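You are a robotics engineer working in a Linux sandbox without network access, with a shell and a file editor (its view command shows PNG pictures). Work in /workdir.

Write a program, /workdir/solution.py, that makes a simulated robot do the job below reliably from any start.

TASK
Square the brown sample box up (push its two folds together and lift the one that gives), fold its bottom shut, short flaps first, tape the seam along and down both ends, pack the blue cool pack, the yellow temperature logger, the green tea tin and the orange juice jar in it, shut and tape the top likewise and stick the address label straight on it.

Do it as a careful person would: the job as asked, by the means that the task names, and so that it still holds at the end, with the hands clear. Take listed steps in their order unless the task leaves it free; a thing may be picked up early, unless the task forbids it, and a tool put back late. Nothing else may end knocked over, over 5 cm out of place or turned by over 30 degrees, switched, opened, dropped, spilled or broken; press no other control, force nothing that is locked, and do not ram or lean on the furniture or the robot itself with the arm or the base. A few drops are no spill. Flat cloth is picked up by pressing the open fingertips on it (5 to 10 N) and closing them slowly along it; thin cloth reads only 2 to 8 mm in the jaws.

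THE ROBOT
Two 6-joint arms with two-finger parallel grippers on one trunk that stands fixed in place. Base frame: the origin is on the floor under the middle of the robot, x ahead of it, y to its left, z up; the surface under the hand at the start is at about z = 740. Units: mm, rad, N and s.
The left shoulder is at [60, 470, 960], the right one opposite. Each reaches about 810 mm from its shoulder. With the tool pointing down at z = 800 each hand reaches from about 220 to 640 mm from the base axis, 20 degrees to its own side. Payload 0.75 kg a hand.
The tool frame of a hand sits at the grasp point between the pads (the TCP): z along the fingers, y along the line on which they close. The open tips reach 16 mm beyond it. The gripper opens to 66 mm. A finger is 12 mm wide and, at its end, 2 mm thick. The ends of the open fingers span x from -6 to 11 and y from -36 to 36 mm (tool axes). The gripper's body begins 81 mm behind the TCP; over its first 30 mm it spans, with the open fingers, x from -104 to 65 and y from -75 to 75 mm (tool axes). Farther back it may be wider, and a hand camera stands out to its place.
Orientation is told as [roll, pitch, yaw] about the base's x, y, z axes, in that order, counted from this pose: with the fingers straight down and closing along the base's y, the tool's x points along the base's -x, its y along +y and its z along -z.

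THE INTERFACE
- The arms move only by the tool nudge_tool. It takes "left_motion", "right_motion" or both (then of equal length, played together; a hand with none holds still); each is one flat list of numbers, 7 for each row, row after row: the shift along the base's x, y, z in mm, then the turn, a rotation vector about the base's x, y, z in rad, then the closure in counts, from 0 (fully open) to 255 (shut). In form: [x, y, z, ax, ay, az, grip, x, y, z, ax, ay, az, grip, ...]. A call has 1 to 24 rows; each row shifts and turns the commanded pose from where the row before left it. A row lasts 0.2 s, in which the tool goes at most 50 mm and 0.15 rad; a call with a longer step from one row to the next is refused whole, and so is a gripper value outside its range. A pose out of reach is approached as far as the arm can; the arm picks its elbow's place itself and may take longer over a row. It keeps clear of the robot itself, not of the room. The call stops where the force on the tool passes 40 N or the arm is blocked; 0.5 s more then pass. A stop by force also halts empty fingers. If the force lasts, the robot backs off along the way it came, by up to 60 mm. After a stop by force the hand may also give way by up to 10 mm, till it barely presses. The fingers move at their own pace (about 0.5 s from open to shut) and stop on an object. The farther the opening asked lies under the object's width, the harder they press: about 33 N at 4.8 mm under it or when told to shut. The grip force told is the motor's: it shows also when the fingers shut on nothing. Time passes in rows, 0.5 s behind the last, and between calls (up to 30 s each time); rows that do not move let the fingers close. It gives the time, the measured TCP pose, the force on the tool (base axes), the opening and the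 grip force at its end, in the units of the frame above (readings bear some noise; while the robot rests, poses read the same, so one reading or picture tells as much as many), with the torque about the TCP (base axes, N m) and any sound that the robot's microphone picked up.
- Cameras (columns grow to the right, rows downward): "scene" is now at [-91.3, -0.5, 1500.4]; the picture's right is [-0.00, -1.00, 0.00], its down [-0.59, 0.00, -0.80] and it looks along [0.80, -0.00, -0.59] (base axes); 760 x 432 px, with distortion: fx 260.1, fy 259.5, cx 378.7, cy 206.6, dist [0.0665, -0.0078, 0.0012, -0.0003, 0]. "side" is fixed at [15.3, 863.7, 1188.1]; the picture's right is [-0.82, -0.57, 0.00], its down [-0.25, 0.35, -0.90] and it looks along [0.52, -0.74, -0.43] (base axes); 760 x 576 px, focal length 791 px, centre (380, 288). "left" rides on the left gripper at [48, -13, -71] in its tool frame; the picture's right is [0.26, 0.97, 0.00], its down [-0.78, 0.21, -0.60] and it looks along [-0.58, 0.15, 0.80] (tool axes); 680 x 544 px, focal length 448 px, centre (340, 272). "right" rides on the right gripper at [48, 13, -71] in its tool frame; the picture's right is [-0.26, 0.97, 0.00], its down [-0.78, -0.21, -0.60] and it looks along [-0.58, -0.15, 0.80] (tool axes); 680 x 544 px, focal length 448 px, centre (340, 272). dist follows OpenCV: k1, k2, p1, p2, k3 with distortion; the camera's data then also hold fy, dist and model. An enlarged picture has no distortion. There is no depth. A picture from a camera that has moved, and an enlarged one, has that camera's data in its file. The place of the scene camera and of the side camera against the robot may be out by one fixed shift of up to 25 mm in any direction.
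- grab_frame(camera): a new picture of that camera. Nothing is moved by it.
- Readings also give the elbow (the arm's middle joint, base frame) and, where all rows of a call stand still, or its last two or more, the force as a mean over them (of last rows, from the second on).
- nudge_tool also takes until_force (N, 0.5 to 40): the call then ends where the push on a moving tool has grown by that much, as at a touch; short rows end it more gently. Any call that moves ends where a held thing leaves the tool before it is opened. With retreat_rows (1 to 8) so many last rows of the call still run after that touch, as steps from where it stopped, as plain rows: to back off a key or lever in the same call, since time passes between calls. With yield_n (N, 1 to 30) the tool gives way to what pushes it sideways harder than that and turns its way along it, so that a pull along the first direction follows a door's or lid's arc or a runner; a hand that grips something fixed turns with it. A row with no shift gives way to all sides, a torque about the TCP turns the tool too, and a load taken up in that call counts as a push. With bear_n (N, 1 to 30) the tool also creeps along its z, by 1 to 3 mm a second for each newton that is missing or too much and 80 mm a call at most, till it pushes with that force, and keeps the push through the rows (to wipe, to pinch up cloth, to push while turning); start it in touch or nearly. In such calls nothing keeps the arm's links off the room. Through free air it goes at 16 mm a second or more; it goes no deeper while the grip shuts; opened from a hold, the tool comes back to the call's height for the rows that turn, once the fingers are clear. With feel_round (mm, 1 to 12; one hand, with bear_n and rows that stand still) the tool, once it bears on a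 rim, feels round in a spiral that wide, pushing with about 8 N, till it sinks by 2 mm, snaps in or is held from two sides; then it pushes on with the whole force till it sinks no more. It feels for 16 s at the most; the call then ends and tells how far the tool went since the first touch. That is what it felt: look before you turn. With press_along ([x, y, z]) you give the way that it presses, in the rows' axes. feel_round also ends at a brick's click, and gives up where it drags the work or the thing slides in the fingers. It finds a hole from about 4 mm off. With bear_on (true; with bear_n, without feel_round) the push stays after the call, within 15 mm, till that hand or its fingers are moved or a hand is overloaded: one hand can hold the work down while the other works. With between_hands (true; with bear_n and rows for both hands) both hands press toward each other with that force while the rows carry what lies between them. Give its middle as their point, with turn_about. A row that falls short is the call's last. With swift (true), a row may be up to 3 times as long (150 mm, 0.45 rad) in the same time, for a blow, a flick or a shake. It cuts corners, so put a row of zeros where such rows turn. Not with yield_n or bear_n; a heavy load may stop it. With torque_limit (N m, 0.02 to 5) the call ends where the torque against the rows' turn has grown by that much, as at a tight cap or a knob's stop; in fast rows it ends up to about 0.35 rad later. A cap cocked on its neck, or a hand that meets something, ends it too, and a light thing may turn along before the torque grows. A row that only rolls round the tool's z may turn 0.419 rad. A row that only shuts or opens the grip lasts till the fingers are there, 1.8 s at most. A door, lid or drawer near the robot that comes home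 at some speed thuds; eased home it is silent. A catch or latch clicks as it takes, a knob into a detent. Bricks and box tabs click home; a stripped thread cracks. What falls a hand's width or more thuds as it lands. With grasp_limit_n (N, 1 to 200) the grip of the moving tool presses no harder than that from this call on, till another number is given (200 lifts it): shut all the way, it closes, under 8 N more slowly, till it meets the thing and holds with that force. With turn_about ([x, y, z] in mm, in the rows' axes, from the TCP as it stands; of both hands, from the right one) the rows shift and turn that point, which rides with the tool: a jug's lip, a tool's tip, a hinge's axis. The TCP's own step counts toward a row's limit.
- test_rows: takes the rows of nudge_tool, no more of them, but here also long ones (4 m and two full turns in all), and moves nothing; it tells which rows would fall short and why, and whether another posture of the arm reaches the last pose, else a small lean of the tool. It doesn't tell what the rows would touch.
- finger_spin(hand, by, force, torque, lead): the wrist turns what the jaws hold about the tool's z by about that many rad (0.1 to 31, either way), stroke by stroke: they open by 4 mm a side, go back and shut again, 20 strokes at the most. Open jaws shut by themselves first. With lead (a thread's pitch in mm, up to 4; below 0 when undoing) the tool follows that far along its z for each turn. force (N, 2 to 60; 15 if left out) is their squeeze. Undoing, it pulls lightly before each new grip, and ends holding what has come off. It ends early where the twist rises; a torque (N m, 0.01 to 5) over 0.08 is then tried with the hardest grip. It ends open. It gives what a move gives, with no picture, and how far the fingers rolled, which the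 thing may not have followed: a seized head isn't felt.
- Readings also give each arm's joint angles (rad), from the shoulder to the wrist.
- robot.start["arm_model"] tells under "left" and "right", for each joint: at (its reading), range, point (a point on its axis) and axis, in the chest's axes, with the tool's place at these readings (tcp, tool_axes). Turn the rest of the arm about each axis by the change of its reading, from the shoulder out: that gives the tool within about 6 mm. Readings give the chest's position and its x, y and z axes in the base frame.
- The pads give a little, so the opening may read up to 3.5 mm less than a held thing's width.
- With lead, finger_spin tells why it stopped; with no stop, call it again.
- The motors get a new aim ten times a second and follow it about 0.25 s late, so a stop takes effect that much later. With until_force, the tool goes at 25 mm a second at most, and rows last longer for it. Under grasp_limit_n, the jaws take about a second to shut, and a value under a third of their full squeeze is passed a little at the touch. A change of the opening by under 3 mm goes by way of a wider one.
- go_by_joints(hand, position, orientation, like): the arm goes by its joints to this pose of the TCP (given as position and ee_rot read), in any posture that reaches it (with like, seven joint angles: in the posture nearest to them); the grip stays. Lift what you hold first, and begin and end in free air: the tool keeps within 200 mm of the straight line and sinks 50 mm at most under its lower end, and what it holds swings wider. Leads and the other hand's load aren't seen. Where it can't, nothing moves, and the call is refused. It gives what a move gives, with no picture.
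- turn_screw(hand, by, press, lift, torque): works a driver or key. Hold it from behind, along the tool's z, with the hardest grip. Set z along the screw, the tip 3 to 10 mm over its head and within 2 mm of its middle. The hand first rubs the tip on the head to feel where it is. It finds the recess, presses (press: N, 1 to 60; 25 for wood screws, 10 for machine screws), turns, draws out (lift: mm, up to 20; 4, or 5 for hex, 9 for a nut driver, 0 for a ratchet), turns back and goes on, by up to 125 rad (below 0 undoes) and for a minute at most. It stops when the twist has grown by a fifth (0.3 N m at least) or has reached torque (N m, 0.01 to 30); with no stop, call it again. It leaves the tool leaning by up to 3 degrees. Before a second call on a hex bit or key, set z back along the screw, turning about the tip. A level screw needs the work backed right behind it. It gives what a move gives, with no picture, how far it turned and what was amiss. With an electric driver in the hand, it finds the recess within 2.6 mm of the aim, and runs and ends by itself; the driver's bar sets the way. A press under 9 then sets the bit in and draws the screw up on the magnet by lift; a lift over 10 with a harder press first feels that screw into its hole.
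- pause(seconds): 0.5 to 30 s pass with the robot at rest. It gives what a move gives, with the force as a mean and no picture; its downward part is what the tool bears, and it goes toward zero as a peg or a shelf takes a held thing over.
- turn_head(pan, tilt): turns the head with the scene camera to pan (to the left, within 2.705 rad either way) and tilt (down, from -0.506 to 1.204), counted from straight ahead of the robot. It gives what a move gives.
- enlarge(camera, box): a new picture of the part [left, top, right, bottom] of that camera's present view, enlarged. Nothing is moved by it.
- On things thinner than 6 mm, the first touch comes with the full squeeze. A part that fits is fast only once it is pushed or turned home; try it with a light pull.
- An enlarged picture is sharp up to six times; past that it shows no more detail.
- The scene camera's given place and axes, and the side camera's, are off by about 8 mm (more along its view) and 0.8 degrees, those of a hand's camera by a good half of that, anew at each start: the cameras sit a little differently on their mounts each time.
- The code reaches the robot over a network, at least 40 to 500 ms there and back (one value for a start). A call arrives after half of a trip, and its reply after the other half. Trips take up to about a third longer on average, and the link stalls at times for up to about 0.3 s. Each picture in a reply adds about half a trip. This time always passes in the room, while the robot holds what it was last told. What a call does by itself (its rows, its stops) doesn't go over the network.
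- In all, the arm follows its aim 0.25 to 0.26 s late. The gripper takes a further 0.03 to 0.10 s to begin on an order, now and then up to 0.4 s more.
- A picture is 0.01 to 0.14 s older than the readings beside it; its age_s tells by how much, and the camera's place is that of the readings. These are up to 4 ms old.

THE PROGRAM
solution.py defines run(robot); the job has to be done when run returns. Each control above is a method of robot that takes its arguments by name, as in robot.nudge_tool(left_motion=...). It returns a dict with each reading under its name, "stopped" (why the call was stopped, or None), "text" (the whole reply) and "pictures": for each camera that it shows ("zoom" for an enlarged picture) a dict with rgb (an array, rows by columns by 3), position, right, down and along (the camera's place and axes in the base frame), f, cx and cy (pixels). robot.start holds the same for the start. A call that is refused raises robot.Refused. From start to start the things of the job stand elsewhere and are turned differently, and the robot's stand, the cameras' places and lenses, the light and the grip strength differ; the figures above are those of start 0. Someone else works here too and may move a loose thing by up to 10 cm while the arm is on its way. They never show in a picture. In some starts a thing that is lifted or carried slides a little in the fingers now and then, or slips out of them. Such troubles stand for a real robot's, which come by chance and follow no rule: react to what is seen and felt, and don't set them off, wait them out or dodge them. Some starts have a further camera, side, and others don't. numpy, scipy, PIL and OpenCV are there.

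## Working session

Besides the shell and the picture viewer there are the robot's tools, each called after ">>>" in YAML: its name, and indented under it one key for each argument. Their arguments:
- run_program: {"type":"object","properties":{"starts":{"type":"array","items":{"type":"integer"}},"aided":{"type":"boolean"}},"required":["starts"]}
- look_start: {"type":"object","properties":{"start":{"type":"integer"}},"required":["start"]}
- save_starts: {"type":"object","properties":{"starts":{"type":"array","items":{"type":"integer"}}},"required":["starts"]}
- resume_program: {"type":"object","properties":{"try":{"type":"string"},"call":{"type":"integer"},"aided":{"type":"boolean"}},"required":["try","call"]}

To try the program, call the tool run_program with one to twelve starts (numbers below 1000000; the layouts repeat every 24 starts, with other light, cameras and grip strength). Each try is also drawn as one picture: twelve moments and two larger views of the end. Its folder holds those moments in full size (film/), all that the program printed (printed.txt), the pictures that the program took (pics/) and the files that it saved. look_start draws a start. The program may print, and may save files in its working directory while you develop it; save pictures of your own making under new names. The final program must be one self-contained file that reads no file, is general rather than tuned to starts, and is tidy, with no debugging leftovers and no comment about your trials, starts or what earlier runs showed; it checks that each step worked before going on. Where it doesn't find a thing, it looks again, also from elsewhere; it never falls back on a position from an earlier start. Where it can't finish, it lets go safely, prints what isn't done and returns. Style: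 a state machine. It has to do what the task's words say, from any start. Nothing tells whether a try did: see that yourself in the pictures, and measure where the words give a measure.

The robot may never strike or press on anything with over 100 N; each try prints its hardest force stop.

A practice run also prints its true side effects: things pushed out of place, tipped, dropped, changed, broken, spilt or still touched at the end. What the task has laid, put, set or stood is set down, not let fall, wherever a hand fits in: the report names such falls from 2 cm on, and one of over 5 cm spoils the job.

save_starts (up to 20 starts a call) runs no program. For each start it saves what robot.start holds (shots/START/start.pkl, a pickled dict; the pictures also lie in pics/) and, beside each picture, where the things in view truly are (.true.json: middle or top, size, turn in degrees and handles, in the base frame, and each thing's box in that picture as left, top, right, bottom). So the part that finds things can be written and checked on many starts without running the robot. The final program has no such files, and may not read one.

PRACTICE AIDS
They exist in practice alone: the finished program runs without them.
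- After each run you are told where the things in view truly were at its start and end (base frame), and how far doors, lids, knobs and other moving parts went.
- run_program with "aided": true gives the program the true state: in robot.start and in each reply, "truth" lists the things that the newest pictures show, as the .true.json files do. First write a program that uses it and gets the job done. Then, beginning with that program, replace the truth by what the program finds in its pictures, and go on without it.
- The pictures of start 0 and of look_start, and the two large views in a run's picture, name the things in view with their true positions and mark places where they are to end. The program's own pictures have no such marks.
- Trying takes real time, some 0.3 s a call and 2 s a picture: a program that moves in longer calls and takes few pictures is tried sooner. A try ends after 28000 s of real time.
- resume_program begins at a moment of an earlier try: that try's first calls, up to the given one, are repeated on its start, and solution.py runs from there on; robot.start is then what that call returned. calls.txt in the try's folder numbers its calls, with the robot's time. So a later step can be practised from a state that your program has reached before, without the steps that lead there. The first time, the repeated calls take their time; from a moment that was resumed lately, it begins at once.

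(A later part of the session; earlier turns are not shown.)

```bash
cd /workdir && wc -l src/*.py dev/job.py dev/tail.py
```

```text
  124 src/10_geometry.py
  380 src/20_arm.py
  164 src/30_vision.py
  144 src/40_calibrate.py
  218 src/50_things.py
  105 src/55_paths.py
  529 src/60_job.py
   59 dev/job.py
   76 dev/tail.py
 1799 total
```

```bash
cd /workdir && cat src/60_job.py
```

```text
# ---------------------------------------------------------------- looking, taking and carrying

class Bench:
    """What is known of the things on the table, and the handling that several steps of the job share."""

    def __init__(self, robot):
        self.rig = Rig(robot)
        self.left, self.right = self.arms = self.rig.arms
        self.box, self.gun, self.label, self.goods = Box(), tape_gun(), Label(), goods()
        self.loose = [*self.goods, self.gun, self.label]
        self.held = None

    def neighbours(self, but=None):
        return [block for thing in self.loose if thing is not but and thing.frame is not None for block in thing.blocks()]

    def clearance(self, poses, but=None):
        """How far a hand at these poses stays from the loose things."""
        centres = np.vstack([place(T, HAND_BALLS[:, :3]) for T in poses])
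        radii = np.tile(HAND_BALLS[:, 3], len(poses))
        return min(((block.distance(centres) - radii).min() for block in self.neighbours(but)), default=100.0)

    def masked(self, view, thing):
        """Marks where the other things are in a picture, so that they are not taken for this one."""
        mask = np.zeros(view.rgb.shape[:2], np.uint8)
        for other in (self.box, self.gun, self.goods[-1]):
            if other is not thing and other in (self.box, *self.loose) and other.frame is not None:
                for part in other.parts(other.shape):
                    points = place(inverse(view.pose) @ other.frame, part)
                    if points[:, 2].min() > 20:
                        paint(mask, view.pixels(points), 1)
        view.shaded = cv2.dilate(mask, np.ones((5, 5), np.uint8)) > 0
        return view

    def close_up(self, points, margin=35):
        return self.rig.head_view(np.vstack([points + margin * way for way in (X, Y, -X, -Y)]))

    def search_views(self):
        """Pictures of the table: from the head, again with the hands out of the way, then from the hands."""
        yield table_view(self.rig)
        self.hands_away()
        yield table_view(self.rig)
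        for arm in self.arms:
            for x, y in ((330, 330), (250, 560), (480, 470), (430, 130)):
                self.swing({arm: shift(x, arm.sign * y, 1090) @ turn(Y, 12) @ DOWN})
                yield self.rig.hand_view(arm)
            self.swing({arm: rest_pose(arm)})

    def see(self, thing, arm=None):
        """Measures a thing afresh, with a hand's camera or the head's; gives how far off it was thought to be."""
        before = None if thing.frame is None else thing.points()
        if before is not None:
            view = self.masked(self.rig.hand_view(arm) if arm else self.close_up(before), thing)
            if self.accept(thing, thing.fit([view], thing.frame)):
                return np.linalg.norm(thing.points() - before, axis=1).mean()
        for view in self.search_views():
            if self.accept(thing, thing.spot(self.masked(view, thing))):
                self.accept(thing, thing.fit([self.masked(self.close_up(thing.points()), thing)], thing.frame))
                return np.inf
        raise Trouble("I cannot find the " + thing.name)

    @staticmethod
    def accept(thing, fit):
        agreement, frame, shape = fit
        if agreement > 0.5:
            thing.frame, thing.shape = on_table(*frame[:2, 3], wrap(heading(frame[:, 0]) - 10, thing.period) + 10), shape
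        return agreement > 0.5

    def swing(self, goals):
        self.rig.obstacles = [] if self.box.frame is None else self.box.blocks()
        self.rig.swing(goals)

    def hands_away(self):
        self.swing({arm: rest_pose(arm) for arm in self.arms})

    def approach(self, path_for, arms=None):
        """Brings hands to the starts of their paths, and lays these out anew from where the box then stands."""
        def paths():
            return {arm: path_for(arm.sign) for arm in arms or self.arms}

        for _ in range(3):
            self.swing(paths())
            if self.see(self.box) < 15:
                return paths()
        raise Trouble("the box does not stay where I saw it")

    def follow(self, paths, first, last=None, **options):
        self.rig.move({arm: path[first:last] for arm, path in paths.items()}, **options)

    def carry(self, course, station, squeeze=6.0):
        """Takes the box by its end walls between both hands, along a course to a station."""
        def path_for(sign):
            holds = course(self.box, sign, station)
            (first, before), (last, after) = [(B @ shift(0, sign * 22, 0) @ hold, B @ shift(0, sign * 40, 0) @ hold)
                                              for B, hold in (holds[0], holds[-1])]
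            return [raised(before, 60), first, *(B @ hold for B, hold in holds), last, raised(after, 60)]

        def inward(i):
            line = unit(place(paths[self.right][i], TIP) - place(paths[self.left][i], TIP))
            return {arm: arm.sign * squeeze * line for arm in self.arms}

        self.left.opening = self.right.opening = 52
        paths = self.approach(path_for)
        self.follow(paths, 1, 2, free=True)
        self.rig.settle(*self.arms, within=2.5)
        self.follow(paths, 2, 3, speed=40)
        self.rig.press(inward(2))
        for i in range(3, len(paths[self.left]) - 2):
            if np.linalg.norm(place(self.left.now, TIP) - place(self.right.now, TIP)) < 2 * END - 20:
                raise Trouble("the box is not between my hands")
            self.left.push, self.right.push = inward(i).values()
            self.follow(paths, i, i + 1, speed=80, rest=0)
        self.rig.press({arm: np.zeros(3) for arm in self.arms})
        self.box.frame = station
        self.follow(paths, -2, speed=70)

    def pick(self, arm, thing, grips, width, opening):
        """Takes a thing from the table with the handiest of these grips."""
        def path(grip):
            T = thing.frame @ grip
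            return [raised(T @ shift(20, 0, -70), 30), T @ shift(0, 0, -40), T]

        def handiness(grip):
            return min(arm.ease(path(grip))[0] * 100, self.clearance(path(grip)[1:], thing), 15)

        arm.opening = opening
        self.see(thing)
        for _ in range(4):
            grip = max(grips, key=handiness)
            self.swing({arm: path(grip)})
            frame = thing.frame
            if self.see(thing, arm) < 12:
                break
        else:
            raise Trouble("the %s does not stay where I saw it" % thing.name)
        thing.frame = thing.frame @ turn(Z, round(heading((inverse(thing.frame) @ frame)[:, 0]) / thing.period) * thing.period)
        self.rig.move({arm: path(grip)[1]}, free=True)
        self.rig.settle(arm, within=2.5)
        self.rig.move({arm: path(grip)[2]}, speed=60)
        self.rig.jaws({arm: 0}, 5)
        if abs(arm.width - width) > 5:
            self.rig.jaws({arm: opening})
            raise Trouble("I did not get hold of the " + thing.name)
        self.held = Hold(arm, thing, inverse(thing.frame) @ arm.now, thing.frame, width)
        self.loose.remove(thing)

    def lift(self, weight, height):
        hold = self.held
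        balls = [(*place(inverse(hold.grip), part.mean(0)), np.ptp(part, axis=0).max() / 2) for part in hold.thing.solids]
        hold.arm.load, hold.arm.load_balls = (weight, np.mean(balls, axis=0)[:3]), np.array(balls)
        self.rig.move({hold.arm: raised(hold.arm.goal, height)}, speed=80)
        hold.check()

    def see_held(self):
        """Measures how the held thing sits in the fingers."""
        hold = self.held
        hold.check()
        guess = hold.arm.now @ inverse(hold.grip)
        views = [self.close_up(place(guess, np.vstack(hold.thing.solids))), self.rig.hand_view(hold.arm)]
        agreement, frame, _ = hold.thing.fit(views, guess, IN_HAND)
        if agreement > 0.4:
            hold.grip = inverse(frame) @ hold.arm.now

    def set_down(self, frame):
        """Lowers the held thing to this frame from above it, and lets it go."""
        hold, arm = self.held, self.held.arm
        T = frame @ hold.grip
        self.rig.move({arm: raised(T, -1.5)}, speed=50)
        hold.check()
        self.unload()
        self.rig.jaws({arm: min(arm.width + 14, OPENING)})
        hold.thing.frame = frame
        self.rig.move({arm: T @ shift(0, 0, -35)}, speed=60)

    def unload(self):
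        arm, self.held = self.held.arm, None
        arm.load, arm.load_balls, arm.push_point = (0.0, np.zeros(3)), np.zeros((0, 4)), TIP

    def put_back(self):
        hold = self.held
        self.swing({hold.arm: [raised(hold.home @ hold.grip, height) for height in (110, 0)]})
        self.see_held()
        self.rig.move({hold.arm: raised(hold.home @ hold.grip, 20)}, free=True)
        self.set_down(hold.home)
        self.loose.append(hold.thing)
        self.rig.move({hold.arm: raised(hold.arm.goal, 70)})

    def station(self, yaw):
        """A place for the upright box that both hands reach and that has room round it."""
        def merit(at):
            free = min((block.distance(vec(*at, TABLE + 10)) for block in self.neighbours()), default=300)
            return min(free, 185) - 0.3 * np.hypot(at[0] - 372, at[1] - 10)

        return on_table(*max(itertools.product(range(352, 393, 10), range(-50, 51, 10)), key=merit), yaw)

    def bring_box(self, yaw):
        """Sees to it that the upright box stands at its station, turned so far."""
        for _ in range(3):
            self.see(self.box)
            station = self.station(yaw)
            off = inverse(station) @ self.box.frame
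            if np.linalg.norm(off[:3, 3]) < 22 and abs(heading(off[:, 0])) < 5:
                return
            self.carry(shifting, station, 9.0 if self.box.stage == "top" else 6.0)
        raise Trouble("I cannot bring the box to its place")


class Hold:
    """A thing in a hand: the tool's pose in the thing's frame, and where the thing was taken from."""

    def __init__(self, arm, thing, grip, home, width):
        self.arm, self.thing, self.grip, self.home, self.width = arm, thing, grip, home, width

    def check(self):
        if self.arm.width < self.width - 8:
            raise Trouble("the %s slipped out of my fingers" % self.thing.name)


# ---------------------------------------------------------------- the job

PACKING = (                     # place across the box, height over its floor, yaw; grip height and lean; width, weight
    (-5, 0, 90, 21, 20, 54, 1.4), (-5, 24, 90, 20, 20, 40, 0.6), (57, 0, 180, 26, 30, 54, 0.8), (-62, 0, 0, 33, 24, 44, 1.2))


class Job(Bench):
    """The state machine: each state is a method that gives the name of the next."""

    def __init__(self, robot):
        super().__init__(robot)
        self.state = "survey"

    def survey(self):
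        self.hands_away()
        self.rig.face_table()
        flat = spot_flat_box(table_view(self.rig))
        if flat is None:
            raise Trouble("I cannot find the flat box")
        self.box.frame = calibrate(self.rig, flat) @ shift(0, WIDTH / 2, 0)
        view = table_view(self.rig)
        for thing in self.loose[::-1]:
            if not self.accept(thing, thing.spot(self.masked(view, thing))):
                self.see(thing)
        return "make_room"

    def squaring_merit(self, frame):
        """How well both hands get at the flat box if it lies in this frame."""
        box = Box()
        box.frame, box.shape = frame @ shift(0, -SLIDE - 40, 0), vec(80, 0, 0, 0, 0)
        merits = []
        for arm in self.arms:
            poses = [on_fold(frame, arm.sign, *how) for how in ((2, 5), (42, 0), (90, 0))]
            poses += [raised(poses[0], 100), raised(box.centre @ shift(0, arm.sign * 40, 0) @ on_end(arm.sign, 12, 90, 28), 80)]
            poses += [on_fold(frame, -1, angle) for angle in (108, 132) if arm is self.right]
            merits += [self.clearance(poses) - 3, min(590 - np.linalg.norm(place(T, -HAND * Z) - arm.shoulder) for T in poses)]
        return np.minimum([*merits, 2 * (19 - abs(heading(frame[:, 0])))], 0).sum()

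    def make_room(self):
        """Slides the flat box to where there is room for the fingers beside its folds."""
        def room_round(frame):
            points = place(frame @ shift(0, -WIDTH / 2, 0), outline)
            return min(block.distance(points).min() for block in self.neighbours())

        self.see(self.box)
        start, outline = self.box.frame, flat_box_edges(False).points[::3]
        middle, yaw = place(start, (0, -WIDTH / 2, 0)), heading(start[:, 0])
        least, best = min(room_round(start) - 2, 5), (self.squaring_merit(start) + 3, None)
        for x, y, angle in itertools.product(range(-120, 61, 20), range(-50, 51, 10), (0, -yaw / 3, -yaw * 2 / 3, -6, 6)):
            effort, frame = 0.03 * np.hypot(x, y) + 0.1 * abs(angle), shift(x, y, 0) @ turn(Z, angle, middle) @ start
            if -effort > best[0] and middle[0] + x > 330 and min(map(room_round, between(start, frame, 3))) > least:
                best = max(best, (self.squaring_merit(frame) - effort, frame), key=lambda pair: pair[0])
        if best[1] is not None:
            self.left.opening = self.right.opening = 50
            paths = self.approach(lambda sign: [on_flat_box(self.box.frame, sign, 100), on_flat_box(self.box.frame, sign),
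                                                on_flat_box(best[1], sign), on_flat_box(best[1], sign, 100)])
            self.follow(paths, 1, 2, speed=80)
            self.rig.press({arm: -4 * Z for arm in self.arms})
            self.follow(paths, 2, 3, speed=50, rate=15)
            self.rig.press({arm: np.zeros(3) for arm in self.arms})
            self.follow(paths, 3)
            self.box.frame = best[1]
            self.see(self.box)
        return "square_up"

    def open_corners(self, first, last, force, down, speed, over=0.0):
        """Lifts the right fold from one angle of the corners to another while both hands push the folds together."""
        frame, along = self.box.frame, self.box.frame[:3, 1]
        self.left.push = -force * along - down * Z
        self.right.push = force * along - min(last / 10, 3) * Z
        angles = np.linspace(first, last, abs(last - first) // 3 + 1)[1:]
        self.rig.move({self.left: [on_fold(frame, 1, angle) for angle in angles],
                       self.right: [raised(on_fold(frame, -1, angle), over) for angle in angles]}, speed=speed)

    def fold_gives(self, over):
        """Squeezes the flat box, the right fingertip so far over the table, and lifts; tells whether it opens."""
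        def span():
            return np.linalg.norm(place(left.now, TIP) - place(right.now, (4, -33, 8)))

        box, rig, left, right = self.box, self.rig, self.left, self.right
        rig.move({left: on_fold(box.frame, 1, 2, 5), right: raised(on_fold(box.frame, -1, 2, 5), over)}, speed=30)
        box.frame = box.frame @ shift(0, 5, 0)
        rig.move({right: raised(on_fold(box.frame, -1, 2, -2), over)}, speed=30)
        rig.press({left: -19 * box.frame[:3, 1] - 4 * Z, right: 20 * box.frame[:3, 1] - 1.5 * Z})
        flat = span()
        self.open_corners(2, 12, 20, 4, 15, over)
        self.open_corners(12, 30, 12, 2, 25, over)
        note('span',over,flat,span())
        return span() < flat - 4

    def square_up(self):
        box, rig, left, right = self.box, self.rig, self.left, self.right
        left.opening = right.opening = OPENING
        for over in (0, 10, 0, 8, 0, 12, 0):        # pushing level with the fold loosens a box that stays flat
            paths = self.approach(lambda sign: [raised(on_fold(box.frame, sign, 2, 5), height) for height in (100, 14, 0)])
            self.follow(paths, 1, 2, speed=70, free=True)
            rig.settle(left, right, within=2.5)
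            if self.fold_gives(over) and not over:
                break
            self.open_corners(30, 2, 3, 2, 40, over)
            left.push = right.push = np.zeros(3)
            rig.move({arm: path[::-1] for arm, path in paths.items()}, speed=70)
        else:
            raise Trouble("the box stays flat")
        self.open_corners(30, 55, 4, 0, 50)
        self.open_corners(55, 95, 2, 0, 50)
        frame, along = box.frame, box.frame[:3, 1]
        left.push, right.push = np.zeros(3), -3 * Z
        rig.move({left: [pose(along * out + Z * up) @ left.goal for out, up in ((25, 25), (100, 100), (180, 160))]}, speed=80)
        rig.move({right: [on_fold(frame, -1, angle) for angle in range(96, 133, 4)]}, speed=60)     # past square: it springs back
        right.push = np.zeros(3)
        rig.move({right: [raised(on_fold(frame, -1, angle), (132 - angle) / 3) for angle in range(128, 83, -4)]
                  + [raised(on_fold(frame, -1, 84, 40), 60)]}, speed=60)
        box.frame, box.shape, box.play = frame @ shift(0, -SLIDE - 60, 0), vec(81, 0, 0, 0, 0), vec(20, 0, 0, 0, 0)
        self.see(box)
        return "stand_up"

    def stand_up(self):
        self.carry(standing_up, self.station(0))
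        self.box.stage, self.box.shape, self.box.play = "bottom", vec(88, 0, 0, 0, 0), vec(10, 0, 0, 0, 0)
        self.see(self.box)
        return "fold_short_flaps"

    def fold_short_flaps(self):
        """Folds them far past level, so that they lie level once they have sprung back."""
        box = self.box
        self.bring_box(0)
        self.left.opening = self.right.opening = 20
        paths = self.approach(lambda sign: [raised(on_short_flap(box.centre, sign, -35), 50)]
                              + [on_short_flap(box.centre, sign, angle) for angle in range(-20, 171, 10)])
        self.follow(paths, 1, 2, free=True)
        self.follow(paths, 2, speed=70)
        self.rig.move({arm: path[:11:-1] + [raised(path[10], 100)] for arm, path in paths.items()})
        box.shape[3:] = 88
        return "fold_long_flaps"

    def fold_long_flaps(self):
        box = self.box
        self.bring_box(TAPING_YAW)
        self.left.opening = self.right.opening = 0
        angles = np.linspace(box.shape[1:3].min() - 18, 90, 14)
        paths = self.approach(lambda sign: [raised(on_long_flap(box.centre, sign, angles[0] - 20), 60)]
                              + [on_long_flap(box.centre, sign, angle) for angle in angles])
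        self.follow(paths, 1, 2, free=True)
        self.follow(paths, 2, speed=60)
        self.rig.press({arm: -7 * Z for arm in self.arms})
        self.left.push = self.right.push = np.zeros(3)
        self.rig.move({arm: path[:7:-1] + [raised(path[6], 70)] for arm, path in paths.items()}, speed=70)
        box.shape[1:3], box.play[1:3] = 47, 20
        return "hold_shut"

    def hold_shut(self):
        box, left = self.box, self.left
        left.opening = OPENING
        self.swing({self.right: rest_pose(self.right)})
        paths = self.approach(lambda sign: [astride_seam(box.top, height) for height in (110, 80, 4)], [left])
        self.follow(paths, 1, 2, free=True)
        self.rig.settle(left)
        self.follow(paths, 2, speed=50)
        self.rig.press({left: -14 * Z})
        box.shape[:], box.play[:] = 90, 0
        self.see(box)
        return "take_gun"

    def take_gun(self):
        self.pick(self.right, self.gun, [GUN_GRIP], 22, 50)
        self.lift(4.3, 150)
        self.right.load_balls = np.vstack([self.right.load_balls, (*place(inverse(self.held.grip), ROLLER - 15 * X), 35)])
        return "tape"

    def roller(self):
        """Where the gun's roller is: along the seam and over it."""
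        return place(inverse(self.box.top) @ self.right.now @ inverse(self.held.grip), ROLLER)[::2]

    def roll(self, *stops, push=(0, 0), **options):
        """Leads the roller through stops (along the seam, over it, the handle's slope), pushing along and up."""
        self.right.push = self.box.top[:3, ::2] @ push
        self.rig.move({self.right: [gun_at(self.box.top, *stop) @ self.held.grip for stop in stops]}, **options)
        self.held.check()

    def steer(self, along, height, slope):
        """Brings the roller, with the tape dragging on it, just to this place; gives how far it had to aim off."""
        off = np.zeros(3)
        for _ in range(5):
            self.roll(off + (along, height, slope), speed=40)
            miss = (along, height) - self.roller()
            if np.abs(miss).max() < 2:
                break
            off[:2] += 0.8 * miss
        return off

    def tape(self):
        box, rig, left, right = self.box, self.rig, self.left, self.right
        course = ((-175, 40, 100), (-160, -52, 120), (-110, 12, 100), (0, 12, 80), (112, 12, 45), (140, -60, 30))
        self.swing({right: [gun_at(box.top, *stop) @ self.held.grip for stop in course]})
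        self.see_held()
        right.push_point = place(inverse(self.held.grip), ROLLER)
        self.roll((-160, -52, 120), free=True)
        rig.settle(right)
        self.roll((-OFF_END, -52, 120), speed=40)
        rig.press({right: 7.5 * box.top[:3, 0]})
        self.roll((-OFF_END, 0, 115), push=(7.5, 0), speed=35)
        self.roll((-OFF_END, 20, 105), (-114, 20, 100), speed=40)
        self.roll((-112, 12, 100), push=(0, -5), speed=30)
        self.roll((-15, 12, 85), push=(2, -5), speed=50)
        left.push = np.zeros(3)
        rig.move({left: [raised(left.goal, 40), shift(0, 80, 110) @ left.goal]}, speed=80)
        self.swing({left: [beside_seam(box.top, height) for height in (50, 0)]})
        rig.move({left: beside_seam(box.top, 4)}, speed=50)
        rig.press({left: -12 * Z})
        self.roll((40, 12, 70), (112, 12, 45), push=(2, -5), speed=50)
        self.roll((126, 16, 38), speed=40)
        self.steer(OFF_END + 5, 8, 32)
        off = self.steer(OFF_END + 3, -7, 30)
        rig.press({right: -8.5 * box.top[:3, 0]})
        self.roll(off + (OFF_END, -52, 30), push=(-7.5, 0), speed=30)
        self.roll((OFF_END + 15, -55, 30), (175, -20, 45), (175, 60, 65), (150, 100, 75), speed=70)
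        left.push = np.zeros(3)
        rig.move({left: shift(0, 40, 90) @ left.goal})
        return "return_gun"

    def return_gun(self):
        self.put_back()
        return "check_tape"

    def check_tape(self):
        self.hands_away()
        self.see(self.box)
        top = self.box.top
        way = top[:3, :3] @ (146, -130, -130)
        eye = aim(place(top, (-270, 130, 80)), way, np.cross(way, Z))
        self.swing({self.right: max(([eye @ turn(Z, roll) @ inverse(self.right.mount)] for roll in (-90, 90)),
                                    key=lambda path: self.right.ease(path)[0])})
        self.rig.hand_view(self.right)
        return "turn_over" if self.box.stage == "bottom" else "stick_label"

    def turn_over(self):
        self.bring_box(0)
        self.carry(turning_over, self.station(0))
        self.box.stage, self.box.shape, self.box.play = "top", vec(90, 0, 0, 0, 0), vec(4, 5, 5, 5, 5)
        self.see(self.box)
        return "spread_flaps"

    def spread_flaps(self):
        """Bends the long flaps outward to let the hand in."""
        box = self.box
        self.bring_box(0)
        self.left.opening = self.right.opening = 0
        paths = self.approach(lambda sign: [raised(inside_long_flap(box.centre, sign, 10), 70)]
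                              + [inside_long_flap(box.centre, sign, angle) for angle in range(10, -81, -10)])
        self.follow(paths, 1, 2, free=True)
        self.follow(paths, 2, speed=60)
        self.rig.move({arm: path[:2:-1] + path[:1] for arm, path in paths.items()}, speed=90)
        box.shape[1:3], box.play[1:3] = -30, 20
        self.hands_away()
        self.see(box)
        return "pack"

    def pack(self):
        box, left = self.box, self.left
        thing, (across, height, yaw, *how, width, weight) = next(pair for pair in zip(self.goods, PACKING) if pair[0] in self.loose)
        self.pick(left, thing, [turn(Z, angle) @ item_grip(*how) for angle in range(0, 360, thing.period)], width, OPENING)
        self.held.grip = turn(Z, -round(heading(self.held.grip[:, 0]) / thing.period) * thing.period) @ self.held.grip
        self.lift(weight, 110)

        def spot():
            return box.centre @ shift(across, 0, FLOOR + height) @ turn(Z, yaw)

        self.approach(lambda sign: [shift(0, 70, 195 - height) @ spot() @ self.held.grip, spot() @ self.held.grip], [left])
        self.see_held()
        above = raised(box.centre @ shift(-across / 8, 0, 0) @ inverse(box.centre) @ spot(), 75) @ self.held.grip
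        self.rig.move({left: [shift(0, 15, 55) @ above, above]}, free=True)
        self.rig.settle(left)
        self.rig.move({left: raised(spot(), 48) @ self.held.grip}, speed=50)
        self.set_down(spot())
        self.rig.move({left: [shift(0, 15, 100) @ left.goal, shift(0, 70, 180) @ left.goal]})
        self.rig.hand_view(left)
        return "fold_short_flaps" if thing is self.goods[-1] else "pack"

    def stick_label(self):
        box, rig, left, right = self.box, self.rig, self.left, self.right

        def spot():
            return box.centre @ shift(-45, 0, TOP) @ turn(Z, -90)

        def pad(x, y, height):
            return tips(spot(), (x, y, height), (0, -cos(50), -sin(50)), X)

        self.pick(right, self.label, [label_grip(bearing) for bearing in (60, 75, 90)], 0, 44)
        grip = shift(0, 0, -LABEL_HEIGHT) @ self.held.grip
        rig.move({right: [self.label.frame @ shift(-back, 0, LABEL_HEIGHT + up) @ grip for back, up in ((15, 15), (30, 130))]}, speed=50)
        left.opening = 50
        self.approach(lambda sign: [pad(20, 60, 120), pad(20, 5, 0)] if sign > 0 else [raised(spot(), over) @ grip for over in (110, 0)])
        rig.move({right: raised(spot(), 90) @ grip}, free=True)
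        rig.settle(right)
        rig.move({right: raised(spot(), 4) @ grip}, speed=40)
        rig.move({left: [pad(20, 5, 30), pad(20, 5, 4)]}, speed=70)
        rig.press({left: -10 * Z})
        rig.jaws({right: 10}, 5)
        self.unload()
        rig.move({right: pose(-55 * unit(right.goal[:3, 2] * (1, 1, 0))) @ right.goal}, speed=30)
        rig.move({right: raised(right.goal, 90)})
        self.swing({right: rest_pose(right)})
        for x, y in ((-20, -22), (-20, 22), (20, 22), (20, -22)):
            left.push = np.zeros(3)
            rig.move({left: [raised(left.goal, 25), pad(x, y, 25), pad(x, y, 4)]}, speed=70)
            rig.press({left: -7 * Z})
        left.push = np.zeros(3)
        rig.move({left: raised(left.goal, 80)})
        self.hands_away()
        self.see(box)
        return "done"
```

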